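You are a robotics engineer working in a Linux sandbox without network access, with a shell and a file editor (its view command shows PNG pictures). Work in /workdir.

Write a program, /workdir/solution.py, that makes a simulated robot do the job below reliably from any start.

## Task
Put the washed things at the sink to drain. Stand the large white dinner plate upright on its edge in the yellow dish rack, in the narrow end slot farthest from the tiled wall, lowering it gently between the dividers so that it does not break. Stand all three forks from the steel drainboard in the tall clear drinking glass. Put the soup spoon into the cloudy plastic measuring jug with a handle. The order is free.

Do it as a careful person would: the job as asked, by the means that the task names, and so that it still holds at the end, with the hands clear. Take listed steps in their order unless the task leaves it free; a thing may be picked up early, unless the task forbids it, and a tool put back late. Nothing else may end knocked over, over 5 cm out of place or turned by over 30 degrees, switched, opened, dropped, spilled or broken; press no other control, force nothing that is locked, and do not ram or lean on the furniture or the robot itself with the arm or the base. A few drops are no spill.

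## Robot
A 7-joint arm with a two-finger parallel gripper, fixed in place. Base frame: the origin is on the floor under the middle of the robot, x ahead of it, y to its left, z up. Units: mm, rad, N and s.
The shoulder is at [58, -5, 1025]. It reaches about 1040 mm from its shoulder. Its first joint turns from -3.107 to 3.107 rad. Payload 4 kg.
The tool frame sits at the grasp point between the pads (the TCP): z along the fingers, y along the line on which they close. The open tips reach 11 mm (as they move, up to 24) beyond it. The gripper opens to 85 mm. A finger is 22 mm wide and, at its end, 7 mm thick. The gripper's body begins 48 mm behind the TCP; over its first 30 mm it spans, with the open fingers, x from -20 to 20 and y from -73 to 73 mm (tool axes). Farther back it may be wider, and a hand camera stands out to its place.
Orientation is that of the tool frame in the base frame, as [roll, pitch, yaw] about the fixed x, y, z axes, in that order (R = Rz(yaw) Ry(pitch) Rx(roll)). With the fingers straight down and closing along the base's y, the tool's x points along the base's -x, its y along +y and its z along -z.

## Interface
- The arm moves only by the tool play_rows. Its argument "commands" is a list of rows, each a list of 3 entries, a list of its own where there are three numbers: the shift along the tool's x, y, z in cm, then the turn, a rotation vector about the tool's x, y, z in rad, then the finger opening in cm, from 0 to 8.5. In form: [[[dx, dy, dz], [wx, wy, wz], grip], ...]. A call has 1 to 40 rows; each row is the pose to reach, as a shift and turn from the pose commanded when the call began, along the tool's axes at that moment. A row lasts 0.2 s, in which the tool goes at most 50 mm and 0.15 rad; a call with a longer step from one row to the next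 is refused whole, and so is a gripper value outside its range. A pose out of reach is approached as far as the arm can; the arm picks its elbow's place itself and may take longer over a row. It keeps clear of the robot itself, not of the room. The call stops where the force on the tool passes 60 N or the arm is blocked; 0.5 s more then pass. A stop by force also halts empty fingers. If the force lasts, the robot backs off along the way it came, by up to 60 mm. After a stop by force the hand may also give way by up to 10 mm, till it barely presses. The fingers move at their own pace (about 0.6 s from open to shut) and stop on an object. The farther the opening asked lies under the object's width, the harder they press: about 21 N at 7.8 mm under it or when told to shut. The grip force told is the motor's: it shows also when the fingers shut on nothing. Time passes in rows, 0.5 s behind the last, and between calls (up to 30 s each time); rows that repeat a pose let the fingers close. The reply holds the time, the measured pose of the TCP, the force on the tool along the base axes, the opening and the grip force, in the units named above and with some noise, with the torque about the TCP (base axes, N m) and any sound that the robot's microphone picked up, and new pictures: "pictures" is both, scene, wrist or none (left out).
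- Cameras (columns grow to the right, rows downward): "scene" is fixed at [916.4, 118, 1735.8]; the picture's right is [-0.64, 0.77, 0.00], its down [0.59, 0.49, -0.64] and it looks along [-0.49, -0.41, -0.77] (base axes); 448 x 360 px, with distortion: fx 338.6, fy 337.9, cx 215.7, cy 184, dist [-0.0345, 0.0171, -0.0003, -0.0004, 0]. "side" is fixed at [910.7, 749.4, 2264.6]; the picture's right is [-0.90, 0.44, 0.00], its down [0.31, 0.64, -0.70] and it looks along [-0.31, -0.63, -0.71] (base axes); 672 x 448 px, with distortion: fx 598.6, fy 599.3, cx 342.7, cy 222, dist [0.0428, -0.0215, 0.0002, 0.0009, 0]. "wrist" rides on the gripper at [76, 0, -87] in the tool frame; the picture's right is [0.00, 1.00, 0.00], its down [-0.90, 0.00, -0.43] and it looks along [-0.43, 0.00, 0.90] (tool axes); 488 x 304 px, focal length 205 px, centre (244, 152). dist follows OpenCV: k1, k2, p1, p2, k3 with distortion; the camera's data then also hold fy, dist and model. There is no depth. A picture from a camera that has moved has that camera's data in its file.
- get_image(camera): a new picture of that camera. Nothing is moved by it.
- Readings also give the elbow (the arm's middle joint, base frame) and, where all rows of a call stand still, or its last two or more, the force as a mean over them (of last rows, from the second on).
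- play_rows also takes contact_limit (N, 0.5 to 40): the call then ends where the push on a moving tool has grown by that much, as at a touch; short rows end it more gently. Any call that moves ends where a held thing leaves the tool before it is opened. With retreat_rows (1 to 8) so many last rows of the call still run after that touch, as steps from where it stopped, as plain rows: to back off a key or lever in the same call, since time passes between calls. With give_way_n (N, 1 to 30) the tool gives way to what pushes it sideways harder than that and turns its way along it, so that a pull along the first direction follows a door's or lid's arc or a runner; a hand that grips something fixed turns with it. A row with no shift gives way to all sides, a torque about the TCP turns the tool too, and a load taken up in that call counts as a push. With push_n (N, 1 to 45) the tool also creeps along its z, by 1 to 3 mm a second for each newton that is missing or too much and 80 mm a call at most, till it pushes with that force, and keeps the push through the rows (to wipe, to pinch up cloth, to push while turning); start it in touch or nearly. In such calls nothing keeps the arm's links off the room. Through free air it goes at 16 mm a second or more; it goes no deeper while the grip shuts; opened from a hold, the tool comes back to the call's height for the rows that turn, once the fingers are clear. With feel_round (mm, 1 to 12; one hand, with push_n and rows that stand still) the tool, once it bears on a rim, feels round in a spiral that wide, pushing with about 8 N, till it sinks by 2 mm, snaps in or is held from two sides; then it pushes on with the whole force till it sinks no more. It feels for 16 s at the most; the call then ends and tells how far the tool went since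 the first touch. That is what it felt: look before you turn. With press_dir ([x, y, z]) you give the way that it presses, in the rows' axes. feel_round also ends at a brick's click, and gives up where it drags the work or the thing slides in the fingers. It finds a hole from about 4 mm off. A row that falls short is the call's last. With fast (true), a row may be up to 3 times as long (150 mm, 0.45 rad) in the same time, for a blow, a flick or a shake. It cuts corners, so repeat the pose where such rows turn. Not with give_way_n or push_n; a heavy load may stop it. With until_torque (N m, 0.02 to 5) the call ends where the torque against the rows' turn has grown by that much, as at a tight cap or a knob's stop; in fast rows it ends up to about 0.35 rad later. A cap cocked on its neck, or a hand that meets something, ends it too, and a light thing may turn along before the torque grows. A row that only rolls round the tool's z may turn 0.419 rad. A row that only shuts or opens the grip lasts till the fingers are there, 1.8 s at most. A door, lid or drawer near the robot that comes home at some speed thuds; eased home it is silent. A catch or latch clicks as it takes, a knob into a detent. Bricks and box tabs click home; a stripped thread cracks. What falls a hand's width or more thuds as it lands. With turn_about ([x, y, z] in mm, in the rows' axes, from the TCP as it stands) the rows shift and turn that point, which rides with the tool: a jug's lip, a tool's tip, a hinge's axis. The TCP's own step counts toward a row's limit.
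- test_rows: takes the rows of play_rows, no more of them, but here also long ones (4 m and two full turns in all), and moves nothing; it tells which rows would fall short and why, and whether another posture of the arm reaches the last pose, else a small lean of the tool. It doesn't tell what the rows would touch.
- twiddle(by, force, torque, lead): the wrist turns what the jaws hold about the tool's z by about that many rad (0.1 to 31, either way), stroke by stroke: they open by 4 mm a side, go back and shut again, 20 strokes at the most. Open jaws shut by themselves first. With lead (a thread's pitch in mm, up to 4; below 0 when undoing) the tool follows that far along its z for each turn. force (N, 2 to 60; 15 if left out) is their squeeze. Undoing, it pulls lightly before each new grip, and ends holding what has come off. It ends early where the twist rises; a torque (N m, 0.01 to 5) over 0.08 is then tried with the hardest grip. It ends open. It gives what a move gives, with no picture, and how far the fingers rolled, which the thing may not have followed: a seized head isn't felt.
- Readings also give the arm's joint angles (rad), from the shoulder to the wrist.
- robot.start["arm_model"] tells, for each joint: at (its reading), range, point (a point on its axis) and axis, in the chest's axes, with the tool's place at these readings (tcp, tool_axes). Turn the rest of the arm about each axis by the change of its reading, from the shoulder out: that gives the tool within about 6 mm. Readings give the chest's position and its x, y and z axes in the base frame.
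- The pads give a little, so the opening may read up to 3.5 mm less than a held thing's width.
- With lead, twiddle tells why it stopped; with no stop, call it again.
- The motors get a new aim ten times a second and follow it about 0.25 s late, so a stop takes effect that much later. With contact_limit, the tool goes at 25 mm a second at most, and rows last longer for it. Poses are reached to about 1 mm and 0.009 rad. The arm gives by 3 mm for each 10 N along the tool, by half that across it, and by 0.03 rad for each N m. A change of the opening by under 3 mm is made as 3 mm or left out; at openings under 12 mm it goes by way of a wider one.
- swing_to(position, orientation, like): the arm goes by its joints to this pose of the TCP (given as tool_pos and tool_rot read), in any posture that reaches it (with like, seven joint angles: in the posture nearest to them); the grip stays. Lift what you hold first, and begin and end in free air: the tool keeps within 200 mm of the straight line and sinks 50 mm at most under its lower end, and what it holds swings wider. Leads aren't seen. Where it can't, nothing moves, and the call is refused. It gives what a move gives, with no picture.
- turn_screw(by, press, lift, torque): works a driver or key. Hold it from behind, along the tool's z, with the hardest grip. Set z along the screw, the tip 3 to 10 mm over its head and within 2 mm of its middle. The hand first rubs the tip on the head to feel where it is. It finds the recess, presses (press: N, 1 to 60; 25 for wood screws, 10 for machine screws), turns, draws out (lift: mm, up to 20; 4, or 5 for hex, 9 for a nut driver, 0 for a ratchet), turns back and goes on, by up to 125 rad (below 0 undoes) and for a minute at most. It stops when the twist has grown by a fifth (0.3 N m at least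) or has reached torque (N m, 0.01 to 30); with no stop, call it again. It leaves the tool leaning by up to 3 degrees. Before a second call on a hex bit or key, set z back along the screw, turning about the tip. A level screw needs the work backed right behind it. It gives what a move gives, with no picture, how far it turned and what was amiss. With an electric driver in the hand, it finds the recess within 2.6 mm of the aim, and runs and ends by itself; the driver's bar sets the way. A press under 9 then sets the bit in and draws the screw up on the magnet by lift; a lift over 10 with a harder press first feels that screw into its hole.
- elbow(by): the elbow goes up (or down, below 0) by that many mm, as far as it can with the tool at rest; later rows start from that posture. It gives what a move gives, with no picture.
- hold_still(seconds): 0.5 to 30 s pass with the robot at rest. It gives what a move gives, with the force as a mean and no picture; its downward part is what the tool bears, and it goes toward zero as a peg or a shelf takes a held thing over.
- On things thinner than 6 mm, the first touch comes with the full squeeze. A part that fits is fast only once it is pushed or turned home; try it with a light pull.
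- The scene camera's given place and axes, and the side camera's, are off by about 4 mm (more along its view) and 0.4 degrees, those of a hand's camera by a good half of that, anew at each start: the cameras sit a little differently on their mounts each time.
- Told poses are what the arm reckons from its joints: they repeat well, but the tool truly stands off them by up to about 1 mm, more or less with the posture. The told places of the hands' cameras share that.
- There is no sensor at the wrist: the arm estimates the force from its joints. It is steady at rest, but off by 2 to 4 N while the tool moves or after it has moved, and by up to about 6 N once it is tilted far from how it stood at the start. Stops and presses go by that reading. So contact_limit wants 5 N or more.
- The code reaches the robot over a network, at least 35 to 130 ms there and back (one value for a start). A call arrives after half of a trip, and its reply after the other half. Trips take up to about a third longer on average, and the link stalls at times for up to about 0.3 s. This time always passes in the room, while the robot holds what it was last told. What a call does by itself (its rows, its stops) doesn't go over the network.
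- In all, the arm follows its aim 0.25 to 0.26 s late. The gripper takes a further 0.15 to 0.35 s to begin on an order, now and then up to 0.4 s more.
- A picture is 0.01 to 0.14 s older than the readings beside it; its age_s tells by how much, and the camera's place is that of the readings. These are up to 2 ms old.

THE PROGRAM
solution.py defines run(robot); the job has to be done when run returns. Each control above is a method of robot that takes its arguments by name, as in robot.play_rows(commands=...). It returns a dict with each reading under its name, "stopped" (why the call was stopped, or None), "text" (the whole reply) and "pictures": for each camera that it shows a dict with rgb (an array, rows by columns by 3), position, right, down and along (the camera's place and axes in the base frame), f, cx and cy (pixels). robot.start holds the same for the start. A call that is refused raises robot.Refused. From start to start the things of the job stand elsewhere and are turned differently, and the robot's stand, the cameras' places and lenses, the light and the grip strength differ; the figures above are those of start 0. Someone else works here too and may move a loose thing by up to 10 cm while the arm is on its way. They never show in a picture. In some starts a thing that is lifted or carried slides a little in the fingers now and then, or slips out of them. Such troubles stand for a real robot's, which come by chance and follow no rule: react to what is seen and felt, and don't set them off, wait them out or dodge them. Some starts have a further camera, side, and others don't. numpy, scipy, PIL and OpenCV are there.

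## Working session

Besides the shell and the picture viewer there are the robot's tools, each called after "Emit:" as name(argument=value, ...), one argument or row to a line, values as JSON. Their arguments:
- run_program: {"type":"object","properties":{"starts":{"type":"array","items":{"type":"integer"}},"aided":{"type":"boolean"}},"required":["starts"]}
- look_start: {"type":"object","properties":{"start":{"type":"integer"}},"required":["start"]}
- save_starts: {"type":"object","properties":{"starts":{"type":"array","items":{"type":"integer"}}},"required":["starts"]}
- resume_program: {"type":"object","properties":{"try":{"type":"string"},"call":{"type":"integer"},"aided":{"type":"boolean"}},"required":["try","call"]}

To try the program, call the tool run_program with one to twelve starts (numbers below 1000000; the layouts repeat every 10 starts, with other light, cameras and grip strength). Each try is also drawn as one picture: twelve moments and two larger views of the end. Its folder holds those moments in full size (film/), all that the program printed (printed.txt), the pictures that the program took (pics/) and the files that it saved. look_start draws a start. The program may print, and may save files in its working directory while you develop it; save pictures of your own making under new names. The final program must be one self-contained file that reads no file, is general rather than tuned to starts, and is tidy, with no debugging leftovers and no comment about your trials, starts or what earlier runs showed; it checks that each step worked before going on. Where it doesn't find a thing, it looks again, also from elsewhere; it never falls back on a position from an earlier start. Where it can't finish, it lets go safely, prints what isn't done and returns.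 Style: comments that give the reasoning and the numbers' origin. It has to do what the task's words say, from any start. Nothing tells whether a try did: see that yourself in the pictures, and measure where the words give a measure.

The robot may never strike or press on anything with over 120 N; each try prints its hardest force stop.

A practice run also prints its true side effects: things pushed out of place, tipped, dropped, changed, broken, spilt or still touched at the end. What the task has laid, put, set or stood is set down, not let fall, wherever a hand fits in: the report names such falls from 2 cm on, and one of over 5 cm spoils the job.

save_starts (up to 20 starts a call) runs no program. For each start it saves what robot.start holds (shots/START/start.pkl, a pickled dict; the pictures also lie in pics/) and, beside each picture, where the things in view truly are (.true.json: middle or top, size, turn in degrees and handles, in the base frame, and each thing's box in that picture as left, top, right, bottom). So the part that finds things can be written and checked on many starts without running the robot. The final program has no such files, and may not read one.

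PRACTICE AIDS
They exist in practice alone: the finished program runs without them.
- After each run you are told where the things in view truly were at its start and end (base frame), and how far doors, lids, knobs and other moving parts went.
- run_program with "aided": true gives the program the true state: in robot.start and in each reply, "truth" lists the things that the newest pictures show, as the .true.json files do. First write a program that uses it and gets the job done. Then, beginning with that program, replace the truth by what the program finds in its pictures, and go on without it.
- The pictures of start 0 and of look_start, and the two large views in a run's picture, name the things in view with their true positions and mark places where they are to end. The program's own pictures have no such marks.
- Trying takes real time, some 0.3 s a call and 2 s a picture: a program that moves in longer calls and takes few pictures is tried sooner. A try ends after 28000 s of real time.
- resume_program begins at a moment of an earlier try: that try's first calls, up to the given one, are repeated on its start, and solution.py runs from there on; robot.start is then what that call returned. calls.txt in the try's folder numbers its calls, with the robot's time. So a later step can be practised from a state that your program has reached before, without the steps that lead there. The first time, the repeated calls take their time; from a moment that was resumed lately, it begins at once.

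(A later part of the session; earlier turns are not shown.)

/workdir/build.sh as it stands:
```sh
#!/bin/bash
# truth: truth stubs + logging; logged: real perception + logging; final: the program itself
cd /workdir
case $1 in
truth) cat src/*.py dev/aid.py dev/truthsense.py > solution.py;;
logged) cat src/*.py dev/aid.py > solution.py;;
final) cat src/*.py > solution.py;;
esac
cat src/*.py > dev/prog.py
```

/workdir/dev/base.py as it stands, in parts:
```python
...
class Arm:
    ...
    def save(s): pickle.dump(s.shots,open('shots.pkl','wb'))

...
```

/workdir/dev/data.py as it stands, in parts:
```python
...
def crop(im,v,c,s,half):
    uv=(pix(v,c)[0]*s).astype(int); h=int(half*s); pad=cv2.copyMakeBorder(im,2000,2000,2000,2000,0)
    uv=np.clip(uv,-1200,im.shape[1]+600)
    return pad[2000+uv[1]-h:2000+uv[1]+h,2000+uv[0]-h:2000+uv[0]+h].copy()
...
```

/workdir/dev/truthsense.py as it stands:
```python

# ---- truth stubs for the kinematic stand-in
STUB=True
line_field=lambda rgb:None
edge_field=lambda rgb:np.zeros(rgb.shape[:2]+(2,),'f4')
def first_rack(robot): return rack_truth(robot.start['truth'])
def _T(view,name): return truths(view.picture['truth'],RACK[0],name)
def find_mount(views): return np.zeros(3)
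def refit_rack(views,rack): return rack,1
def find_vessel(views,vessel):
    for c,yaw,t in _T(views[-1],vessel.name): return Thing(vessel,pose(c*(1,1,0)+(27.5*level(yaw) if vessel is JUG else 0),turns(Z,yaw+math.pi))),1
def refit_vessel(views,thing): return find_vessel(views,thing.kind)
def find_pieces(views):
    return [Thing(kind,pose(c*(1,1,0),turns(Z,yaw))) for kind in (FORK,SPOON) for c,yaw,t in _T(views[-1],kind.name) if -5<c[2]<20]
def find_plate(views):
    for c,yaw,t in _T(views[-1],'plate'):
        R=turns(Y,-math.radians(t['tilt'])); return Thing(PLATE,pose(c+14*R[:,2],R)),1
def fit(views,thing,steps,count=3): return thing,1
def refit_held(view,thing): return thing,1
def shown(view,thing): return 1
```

```bash
cd /workdir && cat src/00_head.py src/20_plan.py src/30_arm.py
```

```text
"""Put the washed things at the sink to drain.

The forks go into the glass and the spoon into the jug, heads down; then the
plate is stood in the rack's end slot. The plate comes last because, once
upright, it would be in the arm's way to the glass. A piece that cannot be
gripped as its vessel needs is first laid down elsewhere, and one that cannot
be gripped at all is dragged into the open.

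Everything is reckoned in the rack's frame, in mm: the origin lies on the
counter under the rack's middle, x runs along the counter toward the
drainboard, y toward the tiled wall and z up. The rack, the things and their
seat in the fingers are found in pictures. Only sizes are given: those of the
things, the hand and the fittings round the rack, all measured in pictures.
"""
import copy
import itertools
import math
from collections import namedtuple

import cv2
import numpy as np
from scipy import ndimage, optimize
from scipy.spatial.transform import Rotation as Rot

X, Y, Z = np.eye(3)


class Trouble(Exception):
    """A step has not worked; the text says why."""


# --------------------------------------------------------------------------
# Geometry
# --------------------------------------------------------------------------

def unit(v):
    v = np.asarray(v, float)
    return v / np.linalg.norm(v, axis=-1, keepdims=True)


def level(angle):
    """The horizontal unit vector with this heading."""
    angle = np.asarray(angle, float)
    return np.stack([np.cos(angle), np.sin(angle), 0 * angle], -1)


def turns(axis, angle):
    """Rotation matrices about one unit axis, one for each angle."""
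    k = np.cross(np.eye(3), axis)
    angle = np.asarray(angle, float)[..., None, None]
    return np.eye(3) + np.sin(angle) * k + (1 - np.cos(angle)) * (k @ k)


def pose(origin=(0, 0, 0), turn=np.eye(3)):
    """4 x 4 poses from origins and rotation matrices (either may be a stack)."""
    origin, turn = np.asarray(origin, float), np.asarray(turn, float)
    out = np.zeros(np.broadcast_shapes(origin.shape[:-1], turn.shape[:-2]) + (4, 4))
    out[..., :3, :3], out[..., :3, 3], out[..., 3, 3] = turn, origin, 1
    return out


def axes(z, x):
    """The rotation with this z axis and with its x axis as near to x as can be."""
    z = unit(z)
    y = unit(np.cross(z, x))
    return np.stack([np.cross(y, z), y, np.broadcast_to(z, y.shape)], -1)


def place(where, points):
    """Points given in a pose's own frame, in the outer frame."""
    return np.asarray(points, float) @ np.swapaxes(where[..., :3, :3], -1, -2) + where[..., None, :3, 3]


def carried(where, balls):
    """A thing's spheres (x, y, z, radius) in the frame in which where is given."""
    return np.column_stack([place(where, balls[:, :3]), balls[:, 3]])


def shifted(where, shift):
    return pose(shift) @ where


def between(first, last, count):
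    """Poses on the straight way from first to last, without the first."""
    share = np.arange(1, count + 1)[:, None] / count
    turn = Rot.from_matrix(first[:3, :3].T @ last[:3, :3]).as_rotvec()
    return pose(first[:3, 3] + share * (last[:3, 3] - first[:3, 3]),
                first[:3, :3] @ Rot.from_rotvec(share * turn).as_matrix())


def apart(first, last):
    """Distance and angle between two poses."""
    return (np.linalg.norm(last[:3, 3] - first[:3, 3]),
            Rot.from_matrix(first[:3, :3].T @ last[:3, :3]).magnitude())


inverse = np.linalg.inv


# --------------------------------------------------------------------------
# Kinematics and obstacles
# --------------------------------------------------------------------------

class Chain:
    """The arm's kinematics from the told arm model, for many postures at once."""

    def __init__(self, start, from_base):
        model = start["arm_model"]
        chest = from_base @ pose(start["chest position"], np.transpose(start["chest axes"]))
        self.low, self.high = np.array(model["range"]).T
        self.points = place(chest, model["point"] + [model["tcp"]])
        self.axes = unit(model["axis"] @ chest[:3, :3].T)
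        tool = Rot.from_matrix(chest[:3, :3] @ np.transpose(model["tool_axes"])).as_matrix()
        # From here on the model is that of the arm with all joints at zero, straight up.
        self.points, links = self.links(-np.array(model["at"]))
        self.axes = np.einsum("jab,jb->ja", links, self.axes)
        self.tool = links[6] @ tool

    def links(self, q):
        """The joints' points (and the TCP), and how each link is turned."""
        turn, links = np.eye(3), []
        points = [np.broadcast_to(self.points[0], q.shape[:-1] + (3,))]
        for j in range(q.shape[-1]):
            turn = turn @ turns(self.axes[j], q[..., j])
            links.append(turn)
            points.append(points[-1] + turn @ (self.points[j + 1] - self.points[j]))
        return np.stack(points, -2), np.stack(links, -3)

    def pose(self, q):
        points, links = self.links(q)
        return pose(points[..., 7, :], links[..., 6, :, :] @ self.tool)

    def solve(self, tool, swivel, branch):
        """Postures for tool poses, with the third joint at swivel and the sixth of
        the sign branch. Also how far each stays from the joints' ends (below 0: none)."""
        turn = tool[..., :3, :3] @ self.tool.T
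        wrist = tool[..., :3, 3] + turn @ (self.points[5] - self.points[7])
        ahead = np.cross(self.axes[1], self.axes[0])
        reach = (wrist - self.points[1]) @ axes(self.axes[0], ahead)
        upper, fore = (np.linalg.norm(self.points[j + 2] - self.points[j]) for j in (1, 3))
        # A first guess as if the joints' axes met; Newton's steps take up their offsets.
        q = np.zeros(np.broadcast_shapes(reach.shape[:-1], np.shape(swivel), np.shape(branch)) + (5,))
        q[..., 2] = swivel
        q[..., 3] = np.arccos(np.clip(((reach ** 2).sum(-1) - upper ** 2 - fore ** 2) / (2 * upper * fore),
                                      -0.95, 0.98))
        out, up = fore * np.sin(q[..., 3]), upper + fore * np.cos(q[..., 3])
        out, aside = out * np.cos(q[..., 2]), -out * np.sin(q[..., 2])
        q[..., 1] = np.arccos(np.clip(reach[..., 2] / np.hypot(up, out), -1, 1)) - np.arctan2(out, up)
        q[..., 0] = (np.arctan2(reach[..., 1], reach[..., 0])
                     - np.arctan2(aside, up * np.sin(q[..., 1]) + out * np.cos(q[..., 1])))
        for _ in range(4):
            points, links = self.links(q)
            rates = np.stack([np.cross(links[..., j, :, :] @ self.axes[j], points[..., 5, :] - points[..., j, :])
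                              for j in (0, 1, 3)], -2)
            step = np.linalg.solve(rates @ np.swapaxes(rates, -1, -2) + 10 * np.eye(3),
                                   rates @ (wrist - points[..., 5, :])[..., None])
            q[..., [0, 1, 3]] += np.clip(step[..., 0], -0.3, 0.3)
        # The three wrist joints are the z-y-z Euler angles of the turn that remains.
        points, links = self.links(q)
        basis = axes(self.axes[4], np.cross(self.axes[5], self.axes[4]))
        m = basis.T @ np.swapaxes(links[..., 3, :, :], -1, -2) @ turn @ basis
        hand = [np.arctan2(branch * m[..., 1, 2], branch * m[..., 0, 2]),
                branch * np.arccos(np.clip(m[..., 2, 2], -1, 1)),
                np.sign(self.axes[6] @ self.axes[4]) * np.arctan2(branch * m[..., 2, 1], -branch * m[..., 2, 0])]
        q = np.concatenate([q[..., :4], np.stack(hand, -1)], -1)
        spare = np.minimum(q - self.low, self.high - q).min(-1)
        return q, np.where(np.linalg.norm(points[..., 5, :] - wrist, axis=-1) < 1.5, spare, -1.0)


# An obstacle is a function that gives points' distances from it.

def box(x, y, z):
    low, high = np.array([x, y, z], float).T

    def distance(points):
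        out = np.abs(points - (low + high) / 2) - (high - low) / 2
        return np.linalg.norm(np.maximum(out, 0), axis=-1) + np.minimum(out.max(-1), 0)
    return distance


def rod(first, last, radius):
    first, span = np.asarray(first, float), np.subtract(last, first)

    def distance(points):
        off = points - first
        share = np.clip((off * span).sum(-1) / (span * span).sum(-1), 0, 1)
        return np.linalg.norm(off - share[..., None] * span, axis=-1) - radius
    return distance


def drum(where, radius, low, high):
    """A cylinder about a pose's z axis."""
    def distance(points):
        own = (points - where[:3, 3]) @ where[:3, :3]
        out = np.hypot(own[..., 0], own[..., 1]) - radius
        over = np.maximum(own[..., 2] - high, low - own[..., 2])
        return np.hypot(np.maximum(out, 0), np.maximum(over, 0)) + np.minimum(np.maximum(out, over), 0)
    return distance


def hoops(points):
    """The obstacle that the rack's dividers make, each taken as a solid slab."""
    y = points[..., 1]
    nearest = np.clip(np.round((y - HOOP_Y[0]) / HOOP_PITCH), 0, len(HOOP_Y) - 1) * HOOP_PITCH + HOOP_Y[0]
    own = np.stack([np.abs(points[..., 0]), y - nearest, points[..., 2]], -1)
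    return box(HOOP_X, (-HOOP_THICK / 2, HOOP_THICK / 2), (0, HOOP_TOP))(own)


def moved(distance, where):
    """An obstacle that is given in the frame of a pose."""
    return lambda points: distance((points - where[:3, 3]) @ where[:3, :3])


def fittings(rack=np.eye(4)):
    """The rack at this pose, and what stands fixed round it."""
    inner = RACK_HALF - RACK_WALL
    whole, high = (-RACK_HALF, RACK_HALF), (0, RACK_TOP)
    sides = (-RACK_HALF, -inner), (inner, RACK_HALF)
    walls = [box(whole, side, high) for side in sides] + [box(side, whole, high) for side in sides]
    bar = [(660, 290, 525), (660, 282, 350), (660, -393, 118), (1200, -393, 118)]
    spray = [(0, 0, 1000), (-6, -40, 790), (-147, 187, 517), (-140, 180, 330)]
    return {
        "counter": [box((-1500, BOARD_X[1]), (BOARD_Y[0] - 5, 400), (-850, 0))],
        "wall": [box((-1500, 1500), (BOARD_Y[1], 900), (-850, 2000))],
        "dishwasher": [box((BOARD_X[1], 1400), (-330, 400), (-850, 580))]
        + [rod(a, b, 14) for a, b in zip(bar, bar[1:])],
        "tap": [rod(a, b, 45) for a, b in zip(spray, spray[1:])] + [box((-450, -90), (130, 400), (0, 330))],
        "rack": [moved(part, rack) for part in walls + [hoops]],
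    }


def travel(first, last):
    """The cost of a swing between two postures."""
    return 0.5 * np.linalg.norm(last - first, axis=-1)


class Planner:
    """Finds postures and ways that keep the arm, the hand and its load off the obstacles."""

    # Elbow up or swung up to 90 degrees aside, each with both ways to bend the wrist.
    SWIVEL, BRANCH = (grid.ravel() for grid in np.meshgrid(np.linspace(-1.6, 1.6, 9), (1, -1)))

    LEAN_BACK = -0.22       # swings are refused where the second joint leans back by 0.3 rad

    # Loose things may be moved unseen, so swings keep above the tallest of them.
    LOOSE = staticmethod(box((-RACK_HALF, BOARD_X[1]), BOARD_Y, (0, GLASS.height - 10)))

    def __init__(self, chain):
        self.chain = chain
        self.obstacles = fittings()
        self.random = np.random.default_rng(0)

    def room(self, points, radii, skip=()):
        """The least distance of each set of spheres from the obstacles."""
        least = np.full(points.shape[:-2], np.inf)
        for name, parts in self.obstacles.items():
            if name not in skip:
                for distance in parts:
                    least = np.minimum(least, (distance(points) - radii).min(-1))
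        return least

    def hand_room(self, tool, balls, skip=()):
        return self.room(place(tool, balls[:, :3]), balls[:, 3], skip)

    def swing_room(self, tool, balls):
        points = place(tool, balls[:, :3])
        return np.minimum(self.room(points, balls[:, 3]), (self.LOOSE(points) - balls[:, 3]).min(-1))

    def arm_room(self, q, balls):
        """The room that the arm's links have, and that the hand has from them."""
        points, links = self.chain.links(q)
        base, shoulder, elbow, wrist = (points[..., j, None, :] for j in (0, 1, 3, 5))
        share = np.linspace(0, 1, 6)[:, None]
        spots = np.concatenate([shoulder + share[2:] * (elbow - shoulder), elbow + share[1:] * (wrist - elbow)], -2)
        # The links are 45 mm in radius and the joints 55; the arm sets its elbow up
        # to 30 mm off the place asked for.
        radii = np.array([65, 70, 78, 85, 72, 64, 58, 54, 55])
        hand = place(pose(points[..., 7, :], links[..., 6, :, :] @ self.chain.tool), balls[:, :3])
        own = np.minimum(rod(base - 200 * Z, shoulder, 65)(hand), rod(shoulder, elbow, 65)(hand))
        return np.minimum(self.room(spots, radii), (own - balls[:, 3]).min(-1))

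    def postures(self, tools, balls):
        """Postures in which the arm can follow ways of the tool by rows.

        tools holds some ways of equally many poses each. Returns, for each posture
        found, the way's number, the joint angles along it and a cost for awkwardness."""
        q, spare = self.chain.solve(tools[:, None], self.SWIVEL[:, None], self.BRANCH[:, None])
        spare = spare.min(-1)
        bend = np.abs(q[..., 5]).min(-1)
        # A straight wrist or elbow makes joints race, and so does a jump between two poses.
        fine = ((spare > 0.06) & (bend > 0.25) & (q[..., 3].min(-1) > 0.35) & (q[..., 1].min(-1) > self.LEAN_BACK)
                & (np.abs(np.diff(q, axis=2)).max((2, 3), initial=0) < 0.7))
        way, q, spare, bend = np.nonzero(fine)[0], q[fine], spare[fine], bend[fine]
        room = self.arm_room(q, balls).min(-1)
        cost = (0.6 * np.abs(q[:, 0, 2]) + 6 * np.maximum(0.3 - spare, 0) + 3 * np.maximum(0.6 - bend, 0)
                + np.maximum(40 - room, 0) / 20)
        return way[room > 10], q[room > 10], cost[room > 10]

    def sieve(self, tools, opening, skip=()):
        """The numbers of those ways near the board that the arm can follow, with room for all
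        of the hand but its pads. It spares most of them a closer check."""
        balls = hand_balls(opening)
        free = np.nonzero(self.hand_room(tools, balls[PAD_BALLS:], skip).min(1) > 4)[0]
        return np.unique(free[self.postures(tools[free], balls)[0]])

    def route(self, first, last, balls, allowed):
        """Postures to swing through from first to last: straight if that is free, else by way of
        one or two postures drawn at random. allowed tells where the tool may be in between."""
        def room(q):
            tool = self.chain.pose(q)
            least = np.minimum(self.swing_room(tool, balls), self.arm_room(q, balls))
            at_end = np.minimum(np.abs(q - first).max(1), np.abs(q - last).max(1)) < 0.2
            return np.where(at_end | allowed(tool), least, -np.inf)

        ends = room(np.array([first, last]))

        def free(a, b):
            q = np.linspace(a, b, 2 + int(np.abs(b - a).max() / 0.03))
            # 25 mm of room is wanted, but an end may be tighter, and so may the way near it.
            wanted = np.minimum(25, np.minimum(ends[0] - 2 + 40 * np.abs(q - first).max(1),
                                               ends[1] - 2 + 40 * np.abs(q - last).max(1)))
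            return all((room(q[part]) >= wanted[part]).all() for part in (slice(2, None, 5), slice(None)))

        if free(first, last):
            return [last]
        for spread in (0.25, 0.5, 0.9):
            via = (first + self.random.uniform(0, 1, (500, 1)) * (last - first)
                   + spread * self.random.normal(size=(500, 7)) * (0.6, 0.6, 0.6, 0.8, 1, 1, 1))
            via = np.clip(via, self.chain.low + 0.1, self.chain.high - 0.1)
            via = via[(room(via) > 30) & (via[:, 1] > self.LEAN_BACK) & (via[:, 3] > 0.3)]
            via = via[np.argsort(np.linalg.norm(via - first, axis=1) + np.linalg.norm(via - last, axis=1))][:50]
            heads, tails = [], []
            for q in via:
                head, tail = free(first, q), free(q, last)
                if head and tail:
                    return [q, last]
                heads += [q] * head
                tails += [q] * tail
            for a, b in itertools.product(heads[:8], tails[:8]):
                if free(a, b):
                    return [a, b, last]
        return None


# --------------------------------------------------------------------------
# Moving the robot
# --------------------------------------------------------------------------

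class Arm:
    """The robot's controls and readings in the rack's frame."""

    def __init__(self, robot, rack):
        self.robot = robot
        self.reply = robot.hold_still(seconds=0.5)
        self.opening = min(85, self.gap)
        self.mount = np.zeros(3)            # how far the hand camera sits off its told place
        self.load = np.zeros((0, 4))        # spheres that cover what is held, in the tool's frame
        self.to_base = rack
        self.planner = Planner(Chain(robot.start, inverse(rack)))
        self.aim = self.tool

    def reframe(self, rack):
        """Go over to a better known frame of the rack."""
        self.aim = inverse(rack) @ self.to_base @ self.aim
        self.to_base = rack
        self.planner.chain = Chain(self.robot.start, inverse(rack))

    @property
    def tool(self):
        turn = Rot.from_euler("xyz", self.reply["tool_rot"]).as_matrix()
        return inverse(self.to_base) @ pose(self.reply["tool_pos"], turn)

    @property
    def joints(self):
        return np.array(self.reply["joint angles"])

    @property
    def gap(self):
        return self.reply["finger_gap"]

    @property
    def force(self):
        return self.reply.get("mean force", self.reply["contact_force"]) @ self.to_base[:3, :3]

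    @property
    def balls(self):
        return np.vstack([hand_balls(self.gap), self.load])

    def play(self, poses, **options):
        """One row for each pose. Returns whether the tool has come to the last one."""
        for k in range(0, len(poses), 40):
            steps = inverse(self.aim) @ poses[k:k + 40]
            rows = [[(step[:3, 3] / 10).tolist(), Rot.from_matrix(step[:3, :3]).as_rotvec().tolist(),
                     float(self.opening) / 10] for step in steps]
            self.reply = self.robot.play_rows(commands=rows, **options)
            self.aim = poses[k + len(rows) - 1]
            off, askew = apart(self.aim, self.tool)
            if self.reply["stopped"] or "out of reach" in self.reply["text"] or off > 12 or askew > 0.1:
                self.aim = self.tool
                return False
        return True

    def line(self, *goals, step=20, rest=1, **options):
        """Go straight through the goals by so many mm a row (and 0.005 rad for each mm)."""
        poses = [self.aim[None]]
        for goal in goals:
            far, angle = apart(poses[-1][-1], goal)
            poses.append(between(poses[-1][-1], goal, max(1, math.ceil(max(far, angle / 0.005) / step))))
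        return self.play(np.concatenate(poses[1:] + [goals[-1][None]] * rest), **options)

    def grip(self, opening):
        self.opening = min(opening, 85)
        self.play(self.aim[None])

    def swing(self, q, allowed):
        """Go to a posture by the joints, round the obstacles. Returns whether that worked."""
        chain = self.planner.chain
        route = self.planner.route(self.joints, q, self.balls, allowed)
        for goal in route or ():
            # Short swings keep the arm's own way close to the one that was checked.
            count = 1 + int(np.abs(goal - self.joints).max() / 0.9)
            for posture in np.linspace(self.joints, goal, count + 1)[1:]:
                tool = chain.pose(posture)
                base = self.to_base @ tool
                try:
                    self.reply = self.robot.swing_to(
                        position=base[:3, 3].tolist(), like=posture.tolist(),
                        orientation=Rot.from_matrix(base[:3, :3]).as_euler("xyz").tolist())
                except self.robot.Refused:
                    return False
                if self.reply["stopped"] or apart(tool, self.tool)[0] > 12:
                    self.aim = self.tool
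                    return False
                self.aim = tool
        return route is not None

    def reach(self, ways, costs, allowed, onward):
        """Swing to the beginning of the handiest of these ways of the tool, with an eye
        to the posture that comes after. Returns the way's number, or None."""
        free = np.nonzero(self.planner.swing_room(ways[:, 0], self.balls) > 15)[0]
        way, q, cost = self.planner.postures(ways[free], self.balls)
        cost = cost + np.broadcast_to(costs, len(ways))[free[way]] + travel(self.joints, q[:, 0])
        if onward is not None:
            cost = cost + travel(q[:, -1], onward)
        for k in np.argsort(cost)[:6]:
            if self.swing(q[k, 0], allowed):
                return free[way[k]]
        return None

    def view(self, picture, gap):
        return View(picture, gap, self.mount).within(self.to_base)

    def look(self):
        return self.view(self.robot.get_image(camera="wrist")["pictures"]["wrist"], self.gap)
```

```bash
cd /workdir && ./build.sh final && cp solution.py old/final_v2.py && rm -rf old/src_v2 && cp -r src old/src_v2 && python -m py_compile solution.py && (python -m pyflakes solution.py 2>/dev/null; true)
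```

```text
(no output)
```

Emit:
run_program(
  starts=[105,106,107,108,109],
)

```text
start 105: the program ran to its end; ended at 826 s after 339 calls; force stops 0; side effects: none; picture: runs/023_start105/film.png
truly, at the start (base frame, mm): dinner plate middle [523.0, -283.0, 945.0], turned -135.0 degrees; dish rack's front slot top [510.0, -116.0, 861.0], turned -135.0 degrees; fork middle [284.0, -565.0, 857.0], turned -135.0 degrees; tall glass middle [329.0, -395.0, 925.0], turned -160.0 degrees; fork middle [238.0, -519.0, 857.0], turned -135.0 degrees; fork middle [73.0, -576.0, 857.0], turned 154.0 degrees; soup spoon middle [148.0, -425.0, 857.0], turned -135.0 degrees; measuring jug middle [305.0, -699.0, 915.0], turned 72.0 degrees
truly, at the end (base frame, mm): dinner plate middle [520.0, -133.0, 975.0], turned 55.0 degrees; dish rack's front slot top [510.0, -116.0, 861.0], turned -135.0 degrees; fork middle [343.0, -400.0, 956.0], turned 164.0 degrees; tall glass middle [329.0, -395.0, 925.0], turned -160.0 degrees; fork middle [335.0, -399.0, 956.0], turned 164.0 degrees; fork middle [326.0, -396.0, 956.0], turned 164.0 degrees; soup spoon middle [329.0, -691.0, 944.0], turned 138.0 degrees; measuring jug middle [305.0, -699.0, 915.0], turned 72.0 degrees; dish rack middle [620.0, -226.0, 900.0], turned -135.0 degrees; spray gun lever middle [828.0, -257.0, 1258.0], turned to -0.0 degrees (shut 0.0, open 11.0); spray hose middle [727.0, -220.0, 1506.0]; spray gun middle [861.0, -251.0, 1282.0], turned -135.0 degrees
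truly, parts that move: spray gun lever turns from 0 (shut) to 11 (open) degrees: -0 at the start, -0 to -0 on the way, -0 at the end; mixer tap lever turns from 0 (shut) to 48 (open) degrees: 0 at the start, 0 to 0 on the way, 0 at the end; dishwasher hood turns from 0 (shut) to 56 (open) degrees: -0 at the start, -0 to -0 on the way, -0 at the end; hood casing slides from 0 (shut) to 420 (open) mm: -0 at the start, -0 to -0 on the way, -0 at the end
Trouble: the fork is no longer where it was.
All done.

start 106: the program ran to its end; ended at 624 s after 260 calls; force stops 0; side effects: none; picture: runs/023_start106/film.png
truly, at the start (base frame, mm): dinner plate middle [594.0, -212.0, 945.0], turned -135.0 degrees; dish rack's front slot top [580.0, -45.0, 861.0], turned -135.0 degrees; fork middle [307.0, -555.0, 857.0], turned -136.0 degrees; tall glass middle [331.0, -230.0, 925.0], turned -6.0 degrees; fork middle [309.0, -448.0, 857.0], turned -135.0 degrees; fork middle [263.0, -402.0, 857.0], turned -135.0 degrees; soup spoon middle [219.0, -354.0, 857.0], turned -135.0 degrees; measuring jug middle [490.0, -543.0, 915.0], turned 57.0 degrees; hood casing middle [-62.0, -752.0, 1208.0], slid to -0.0 (shut 0.0, open 420.0); dishwasher hood middle [-46.0, -768.0, 1088.0], turned to -0.0 degrees (shut 0.0, open 56.0)
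truly, at the end (base frame, mm): dinner plate middle [583.0, -58.0, 980.0], turned 48.0 degrees; dish rack's front slot top [580.0, -45.0, 861.0], turned -135.0 degrees; fork middle [346.0, -231.0, 956.0], turned -171.0 degrees; tall glass middle [331.0, -232.0, 925.0], turned -4.0 degrees; fork middle [338.0, -232.0, 955.0], turned -173.0 degrees; fork middle [327.0, -234.0, 956.0], turned -173.0 degrees; soup spoon middle [524.0, -531.0, 944.0], turned 156.0 degrees; measuring jug middle [491.0, -543.0, 915.0], turned 57.0 degrees; dish rack middle [691.0, -155.0, 900.0], turned -135.0 degrees; spray gun lever middle [898.0, -187.0, 1258.0], turned to -0.0 degrees (shut 0.0, open 11.0); spray hose middle [797.0, -149.0, 1506.0]; spray gun middle [932.0, -180.0, 1282.0], turned -135.0 degrees
truly, parts that move: hood casing slides from 0 (shut) to 420 (open) mm: -0 at the start, -0 to -0 on the way, -0 at the end; dishwasher hood turns from 0 (shut) to 56 (open) degrees: -0 at the start, -0 to -0 on the way, -0 at the end; spray gun lever turns from 0 (shut) to 11 (open) degrees: -0 at the start, -0 to -0 on the way, -0 at the end; mixer tap lever turns from 0 (shut) to 48 (open) degrees: 0 at the start, 0 to 0 on the way, 0 at the end
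All done.

start 107: the program ran to its end; ended at 851 s after 350 calls; force stops 0; side effects: none; picture: runs/023_start107/film.png
truly, at the start (base frame, mm): dinner plate middle [558.0, -248.0, 945.0], turned -135.0 degrees; dish rack's front slot top [545.0, -80.0, 861.0], turned -135.0 degrees; fork middle [335.0, -629.0, 857.0], turned -66.0 degrees; tall glass middle [352.0, -343.0, 925.0], turned 9.0 degrees; fork middle [428.0, -440.0, 857.0], turned 76.0 degrees; fork middle [227.0, -437.0, 857.0], turned -135.0 degrees; soup spoon middle [183.0, -390.0, 857.0], turned -135.0 degrees; measuring jug middle [534.0, -557.0, 915.0], turned -153.0 degrees; dish rack middle [655.0, -191.0, 900.0], turned -135.0 degrees
truly, at the end (base frame, mm): dinner plate middle [549.0, -93.0, 980.0], turned 48.0 degrees; dish rack's front slot top [545.0, -80.0, 861.0], turned -135.0 degrees; fork middle [350.0, -358.0, 956.0], turned 78.0 degrees; tall glass middle [352.0, -343.0, 925.0], turned 9.0 degrees; fork middle [352.0, -339.0, 956.0], turned 78.0 degrees; fork middle [350.0, -350.0, 956.0], turned 78.0 degrees; soup spoon middle [529.0, -582.0, 944.0], turned 146.0 degrees; measuring jug middle [535.0, -558.0, 915.0], turned -153.0 degrees; dish rack middle [655.0, -191.0, 900.0], turned -135.0 degrees; spray gun lever middle [863.0, -222.0, 1258.0], turned to -0.0 degrees (shut 0.0, open 11.0); spray hose middle [762.0, -184.0, 1506.0]; spray gun middle [897.0, -215.0, 1282.0], turned -135.0 degrees
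truly, parts that move: spray gun lever turns from 0 (shut) to 11 (open) degrees: -0 at the start, -0 to -0 on the way, -0 at the end; mixer tap lever turns from 0 (shut) to 48 (open) degrees: 0 at the start, 0 to 0 on the way, 0 at the end; dishwasher hood turns from 0 (shut) to 56 (open) degrees: -0 at the start, -0 to -0 on the way, -0 at the end; hood casing slides from 0 (shut) to 420 (open) mm: -0 at the start, -0 to -0 on the way, -0 at the end
Trouble: the fork is no longer where it was.
All done.

start 108: the program ran to its end; ended at 771 s after 316 calls; force stops 0; side effects: none; picture: runs/023_start108/film.png
truly, at the start (base frame, mm): dinner plate middle [558.0, -248.0, 945.0], turned -135.0 degrees; dish rack's front slot top [545.0, -80.0, 861.0], turned -135.0 degrees; fork middle [345.0, -707.0, 857.0], turned 83.0 degrees; tall glass middle [289.0, -273.0, 925.0], turned 167.0 degrees; fork middle [398.0, -417.0, 857.0], turned 43.0 degrees; fork middle [293.0, -439.0, 857.0], turned 54.0 degrees; soup spoon middle [183.0, -390.0, 857.0], turned -135.0 degrees; measuring jug middle [520.0, -599.0, 915.0], turned 156.0 degrees; hood casing middle [-98.0, -788.0, 1208.0], slid to -0.0 (shut 0.0, open 420.0)
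truly, at the end (base frame, mm): dinner plate middle [553.0, -99.0, 975.0], turned 55.0 degrees; dish rack's front slot top [545.0, -80.0, 861.0], turned -135.0 degrees; fork middle [289.0, -271.0, 956.0], turned 76.0 degrees; tall glass middle [289.0, -273.0, 925.0], turned 167.0 degrees; fork middle [285.0, -288.0, 956.0], turned 76.0 degrees; fork middle [287.0, -280.0, 956.0], turned 76.0 degrees; soup spoon middle [507.0, -596.0, 938.0], turned 148.0 degrees; measuring jug middle [520.0, -599.0, 915.0], turned 156.0 degrees; dish rack middle [655.0, -191.0, 900.0], turned -135.0 degrees; spray gun lever middle [863.0, -222.0, 1258.0], turned to -0.0 degrees (shut 0.0, open 11.0); spray hose middle [762.0, -184.0, 1506.0]; spray gun middle [897.0, -215.0, 1282.0], turned -135.0 degrees
truly, parts that move: hood casing slides from 0 (shut) to 420 (open) mm: -0 at the start, -0 to -0 on the way, -0 at the end; spray gun lever turns from 0 (shut) to 11 (open) degrees: -0 at the start, -0 to -0 on the way, -0 at the end; mixer tap lever turns from 0 (shut) to 48 (open) degrees: 0 at the start, 0 to 0 on the way, 0 at the end; dishwasher hood turns from 0 (shut) to 56 (open) degrees: -0 at the start, -0 to -0 on the way, -0 at the end
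Trouble: the fork is no longer where it was.
All done.

start 109: the program ran to its end; ended at 707 s after 286 calls; force stops 0; side effects: none; picture: runs/023_start109/film.png
truly, at the start (base frame, mm): dinner plate middle [558.0, -248.0, 945.0], turned -135.0 degrees; dish rack's front slot top [545.0, -80.0, 861.0], turned -135.0 degrees; fork middle [347.0, -757.0, 857.0], turned -35.0 degrees; tall glass middle [369.0, -344.0, 925.0], turned -34.0 degrees; fork middle [482.0, -549.0, 857.0], turned 9.0 degrees; fork middle [202.0, -460.0, 857.0], turned -126.0 degrees; soup spoon middle [183.0, -390.0, 857.0], turned -135.0 degrees; measuring jug middle [303.0, -523.0, 915.0], turned 44.0 degrees
truly, at the end (base frame, mm): dinner plate middle [549.0, -103.0, 975.0], turned 55.0 degrees; dish rack's front slot top [545.0, -81.0, 861.0], turned -135.0 degrees; fork middle [367.0, -345.0, 956.0], turned -161.0 degrees; tall glass middle [369.0, -343.0, 925.0], turned -34.0 degrees; fork middle [376.0, -343.0, 956.0], turned -161.0 degrees; fork middle [384.0, -339.0, 956.0], turned -159.0 degrees; soup spoon middle [343.0, -511.0, 943.0], turned 161.0 degrees; measuring jug middle [303.0, -523.0, 915.0], turned 44.0 degrees; dish rack middle [655.0, -191.0, 900.0], turned -135.0 degrees; spray gun lever middle [863.0, -222.0, 1258.0], turned to -0.0 degrees (shut 0.0, open 11.0); spray hose middle [762.0, -184.0, 1506.0]; spray gun middle [897.0, -215.0, 1282.0], turned -135.0 degrees
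truly, parts that move: spray gun lever turns from 0 (shut) to 11 (open) degrees: -0 at the start, -0 to -0 on the way, -0 at the end; mixer tap lever turns from 0 (shut) to 48 (open) degrees: 0 at the start, 0 to 0 on the way, 0 at the end; dishwasher hood turns from 0 (shut) to 56 (open) degrees: -0 at the start, -0 to -0 on the way, -0 at the end
All done.
```

```bash
cd /workdir; for s in 105 106 107 108 109; do echo "== $s"; cat runs/023_start$s/printed.txt; grep -ciE "thud|clink|crack|sound|heard" runs/023_start$s/calls.txt; done; head -30 runs/023_start108/calls.txt; ls runs/023_start108/film
```

```text
== 105
Trouble: the fork is no longer where it was.
All done.
0
== 106
All done.
0
== 107
Trouble: the fork is no longer where it was.
All done.
0
== 108
Trouble: the fork is no longer where it was.
All done.
0
== 109
All done.
0
1 3.7 s hold_still
2 4.4 s play_rows
3 7.7 s swing_to
4 7.8 s get_image
5 11.4 s swing_to
6 11.4 s get_image
7 20.1 s play_rows
8 23.4 s swing_to
9 23.4 s get_image
10 26.1 s swing_to
11 26.2 s get_image
12 29.3 s swing_to
13 31.9 s swing_to
14 32.0 s get_image
15 35.5 s swing_to
16 38.5 s swing_to
17 38.6 s get_image
18 42.2 s swing_to
19 42.2 s get_image
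20 45.5 s swing_to
21 48.0 s swing_to
22 48.0 s get_image
23 51.7 s swing_to
24 51.7 s get_image
25 55.4 s swing_to
26 58.3 s swing_to
27 61.3 s swing_to
28 64.3 s swing_to
29 64.3 s get_image
30 69.0 s swing_to
00_0s.png
01_32s.png
02_58s.png
03_114s.png
04_151s.png
05_195s.png
06_244s.png
07_310s.png
08_390s.png
09_512s.png
10_637s.png
11_771s.png
```

View /workdir/runs/023_start108/film.png

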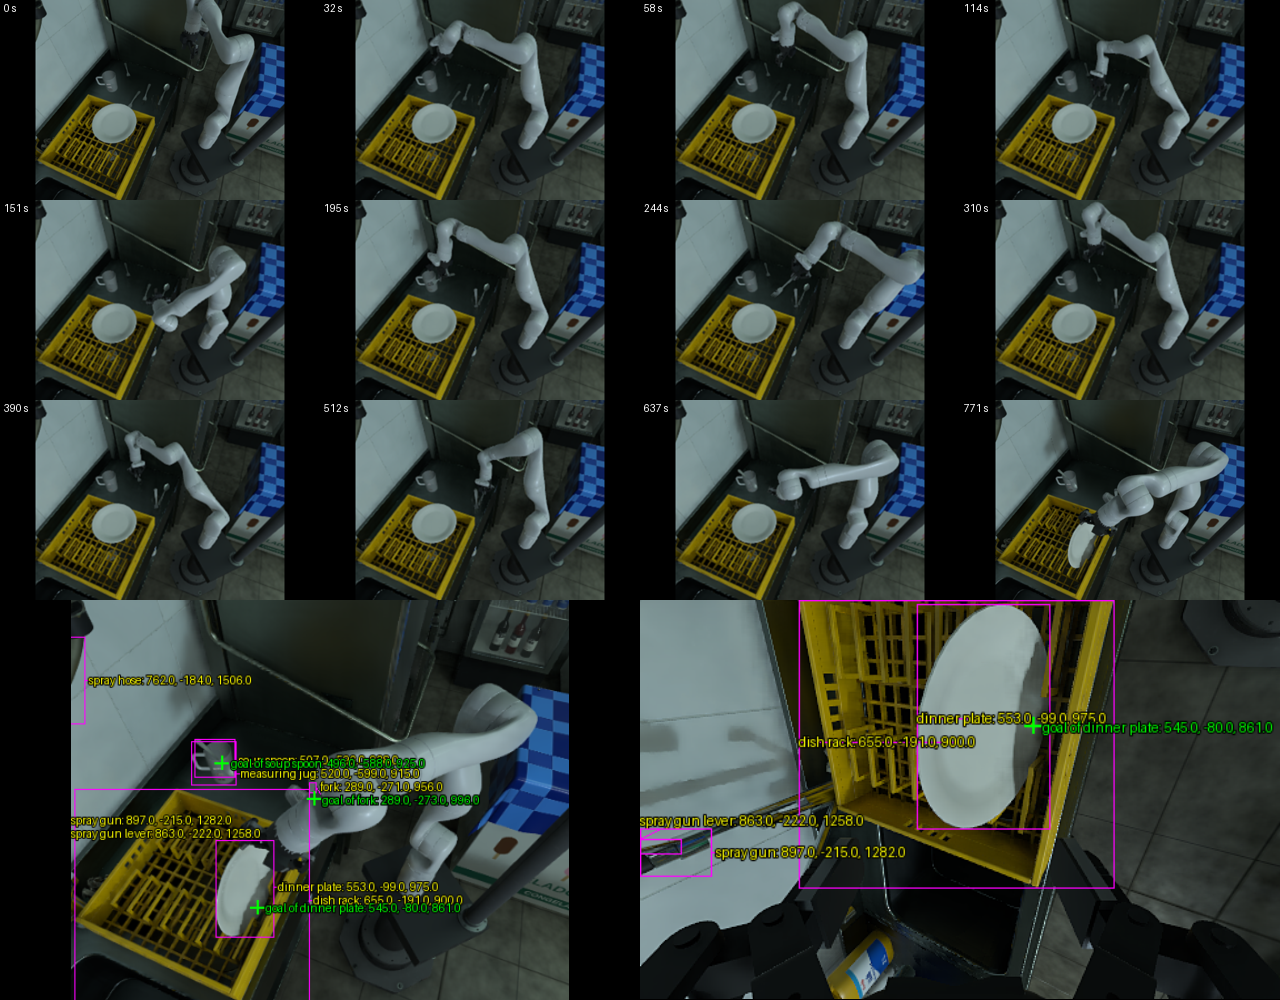

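View /workdir/runs/023_start105/film.png

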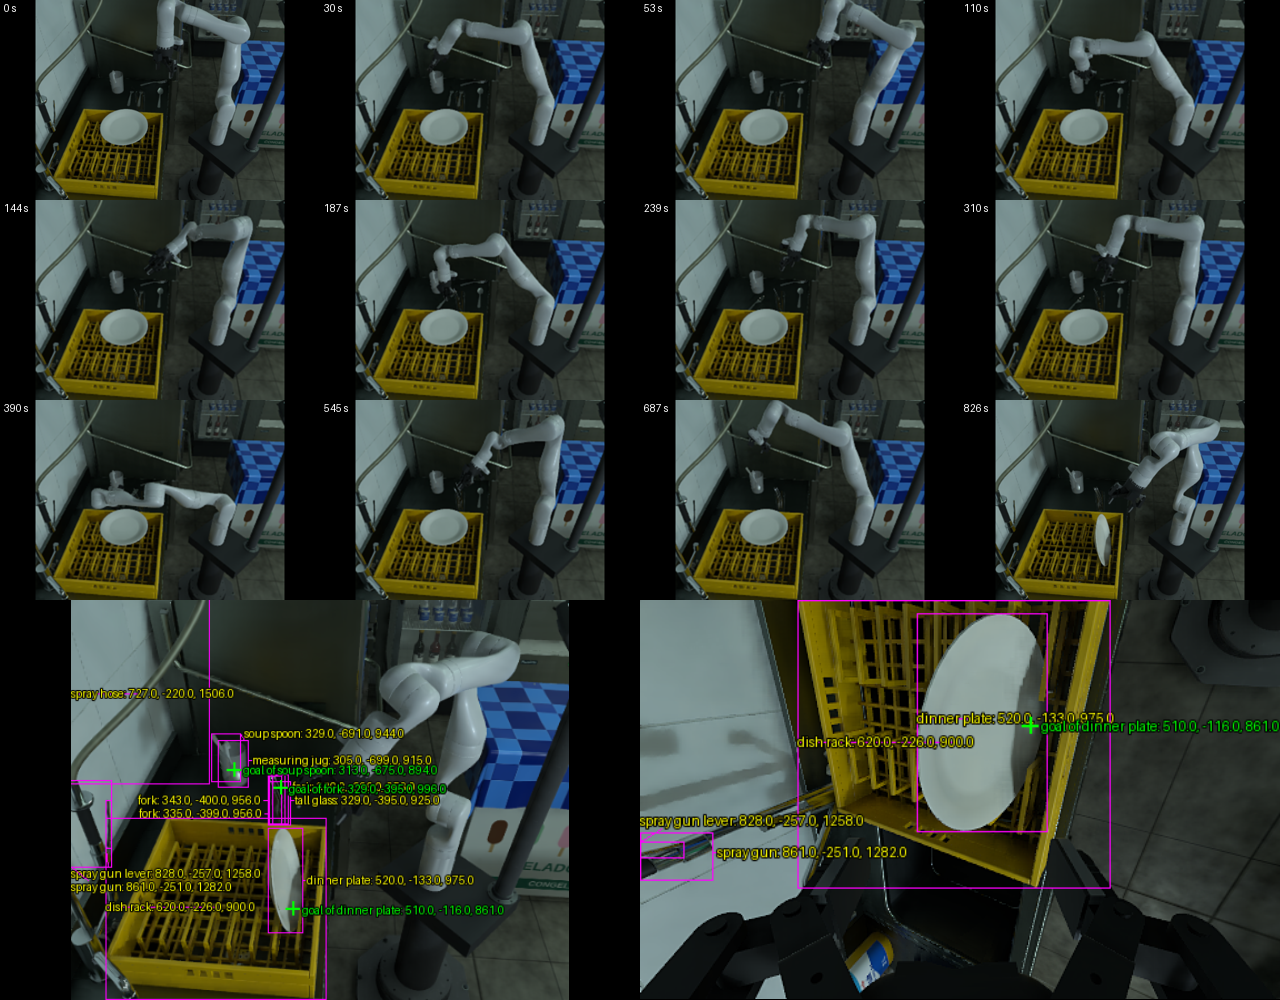

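```bash
cd /workdir; cat dev/new.py; ls runs/023_start108/pics | head -20
```

```text
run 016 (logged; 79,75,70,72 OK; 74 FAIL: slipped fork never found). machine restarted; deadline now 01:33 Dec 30
016_74: slipped fork rests ON ITS SIDE (tilt 131) = stable pose; plan: free-roll fit when a piece is missing + topple by press/drag at head; penalise lifts that leave the board. dev/exp2.py = drop pieces rolled
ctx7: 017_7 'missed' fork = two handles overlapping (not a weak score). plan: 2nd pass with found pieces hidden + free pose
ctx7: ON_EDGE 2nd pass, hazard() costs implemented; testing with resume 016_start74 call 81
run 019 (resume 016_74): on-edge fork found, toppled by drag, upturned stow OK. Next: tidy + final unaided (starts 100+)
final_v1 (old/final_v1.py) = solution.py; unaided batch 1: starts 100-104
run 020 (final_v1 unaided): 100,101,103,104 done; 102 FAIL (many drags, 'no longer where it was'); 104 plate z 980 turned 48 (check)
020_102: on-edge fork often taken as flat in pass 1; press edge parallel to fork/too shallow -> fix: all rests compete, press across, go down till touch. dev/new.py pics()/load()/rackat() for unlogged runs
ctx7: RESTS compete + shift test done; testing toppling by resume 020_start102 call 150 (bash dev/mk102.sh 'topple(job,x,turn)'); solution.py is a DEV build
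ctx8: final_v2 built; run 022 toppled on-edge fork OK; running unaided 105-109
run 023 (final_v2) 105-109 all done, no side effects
"""helpers for runs of the perceiving program"""
import sys,pickle,glob; sys.path.insert(0,'/workdir/dev')
import numpy as np,cv2,math
import prog as S
from prog import *
np.set_printoptions(suppress=True,linewidth=200,precision=2)
def shots(run): return [dict(p,rgb=cv2.imdecode(p['png'],1)) if 'png' in p else p for p in pickle.load(open(glob.glob(f'/workdir/runs/{run}*/shots.pkl')[0],'rb'))]
def view(p): return View(p,p['gap'],p.get('mount',np.zeros(3))).within(p['to_base'])
def show(v,k=2,gain=None):
    im=v.rgb*(gain or 110/max(np.median(v.rgb),20)*0.7)
    return cv2.resize(np.clip(im,0,255).astype(np.uint8)[...,::-1],None,fx=k,fy=k,interpolation=cv2.INTER_CUBIC)
def draw(im,v,name,where,k=2):
    sh=SHAPES[name](where,v.eye); m,c=v.evidence(*sh)
    for (x,y),a,b in zip((v.pixels(sh[0])+.5)*k,m,c): cv2.circle(im,(int(x),int(y)),1,(255,0,0) if b<.5 else (0,255,0) if a>.4 else (0,0,255),-1)
    return im
def label(im,t): cv2.putText(im,t,(4,14),0,.5,(0,255,255),1); return im
def sheet(ims,cols,path='/workdir/viz/a.png'):
    ims=list(ims); h=max(i.shape[0] for i in ims); w=max(i.shape[1] for i in ims)
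    out=np.zeros((h*math.ceil(len(ims)/cols),w*cols,3),np.uint8)
    for n,i in enumerate(ims): out[n//cols*h:n//cols*h+i.shape[0],n%cols*w:n%cols*w+i.shape[1]]=i
    cv2.imwrite(path,out)
import json,os
def pics(run):
    """pictures of an unlogged run: {number: picture}, and the calls"""
    d=glob.glob(f'/workdir/runs/{run}*')[0]; out={}
    for f in sorted(glob.glob(d+'/pics/*_wrist.json')):
        out[int(os.path.basename(f).split('_')[0])]=f
    calls=[l.split() for l in open(d+'/calls.txt')]
    return dict(sorted(out.items())),calls
def load(f,rack,gap=85,mount=np.zeros(3)):
    p=json.load(open(f)); p['rgb']=cv2.imread(f[:-4]+'png')[...,::-1].copy()
    return View(p,gap,mount).within(rack)
def rackat(x,y): return pose((x,y,850),turns(Z,math.radians(-135)))
000_scene.json
000_scene.png
000_side.json
000_side.png
000_wrist.json
000_wrist.png
005_wrist.json
005_wrist.png
007_wrist.json
007_wrist.png
011_wrist.json
011_wrist.png
014_wrist.json
014_wrist.png
018_wrist.json
018_wrist.png
022_wrist.json
022_wrist.png
024_wrist.json
024_wrist.png
```

```bash
cd /workdir && python -c "
from PIL import Image
ims=[Image.open(f'runs/023_start{s}/film.png').crop((0,600,1280,1000)) for s in (106,107,109)]
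o=Image.new('RGB',(1280,1200))
for k,i in enumerate(ims): o.paste(i,(0,400*k))
o.save('viz/a.png')"
```

```text
(no output)
```

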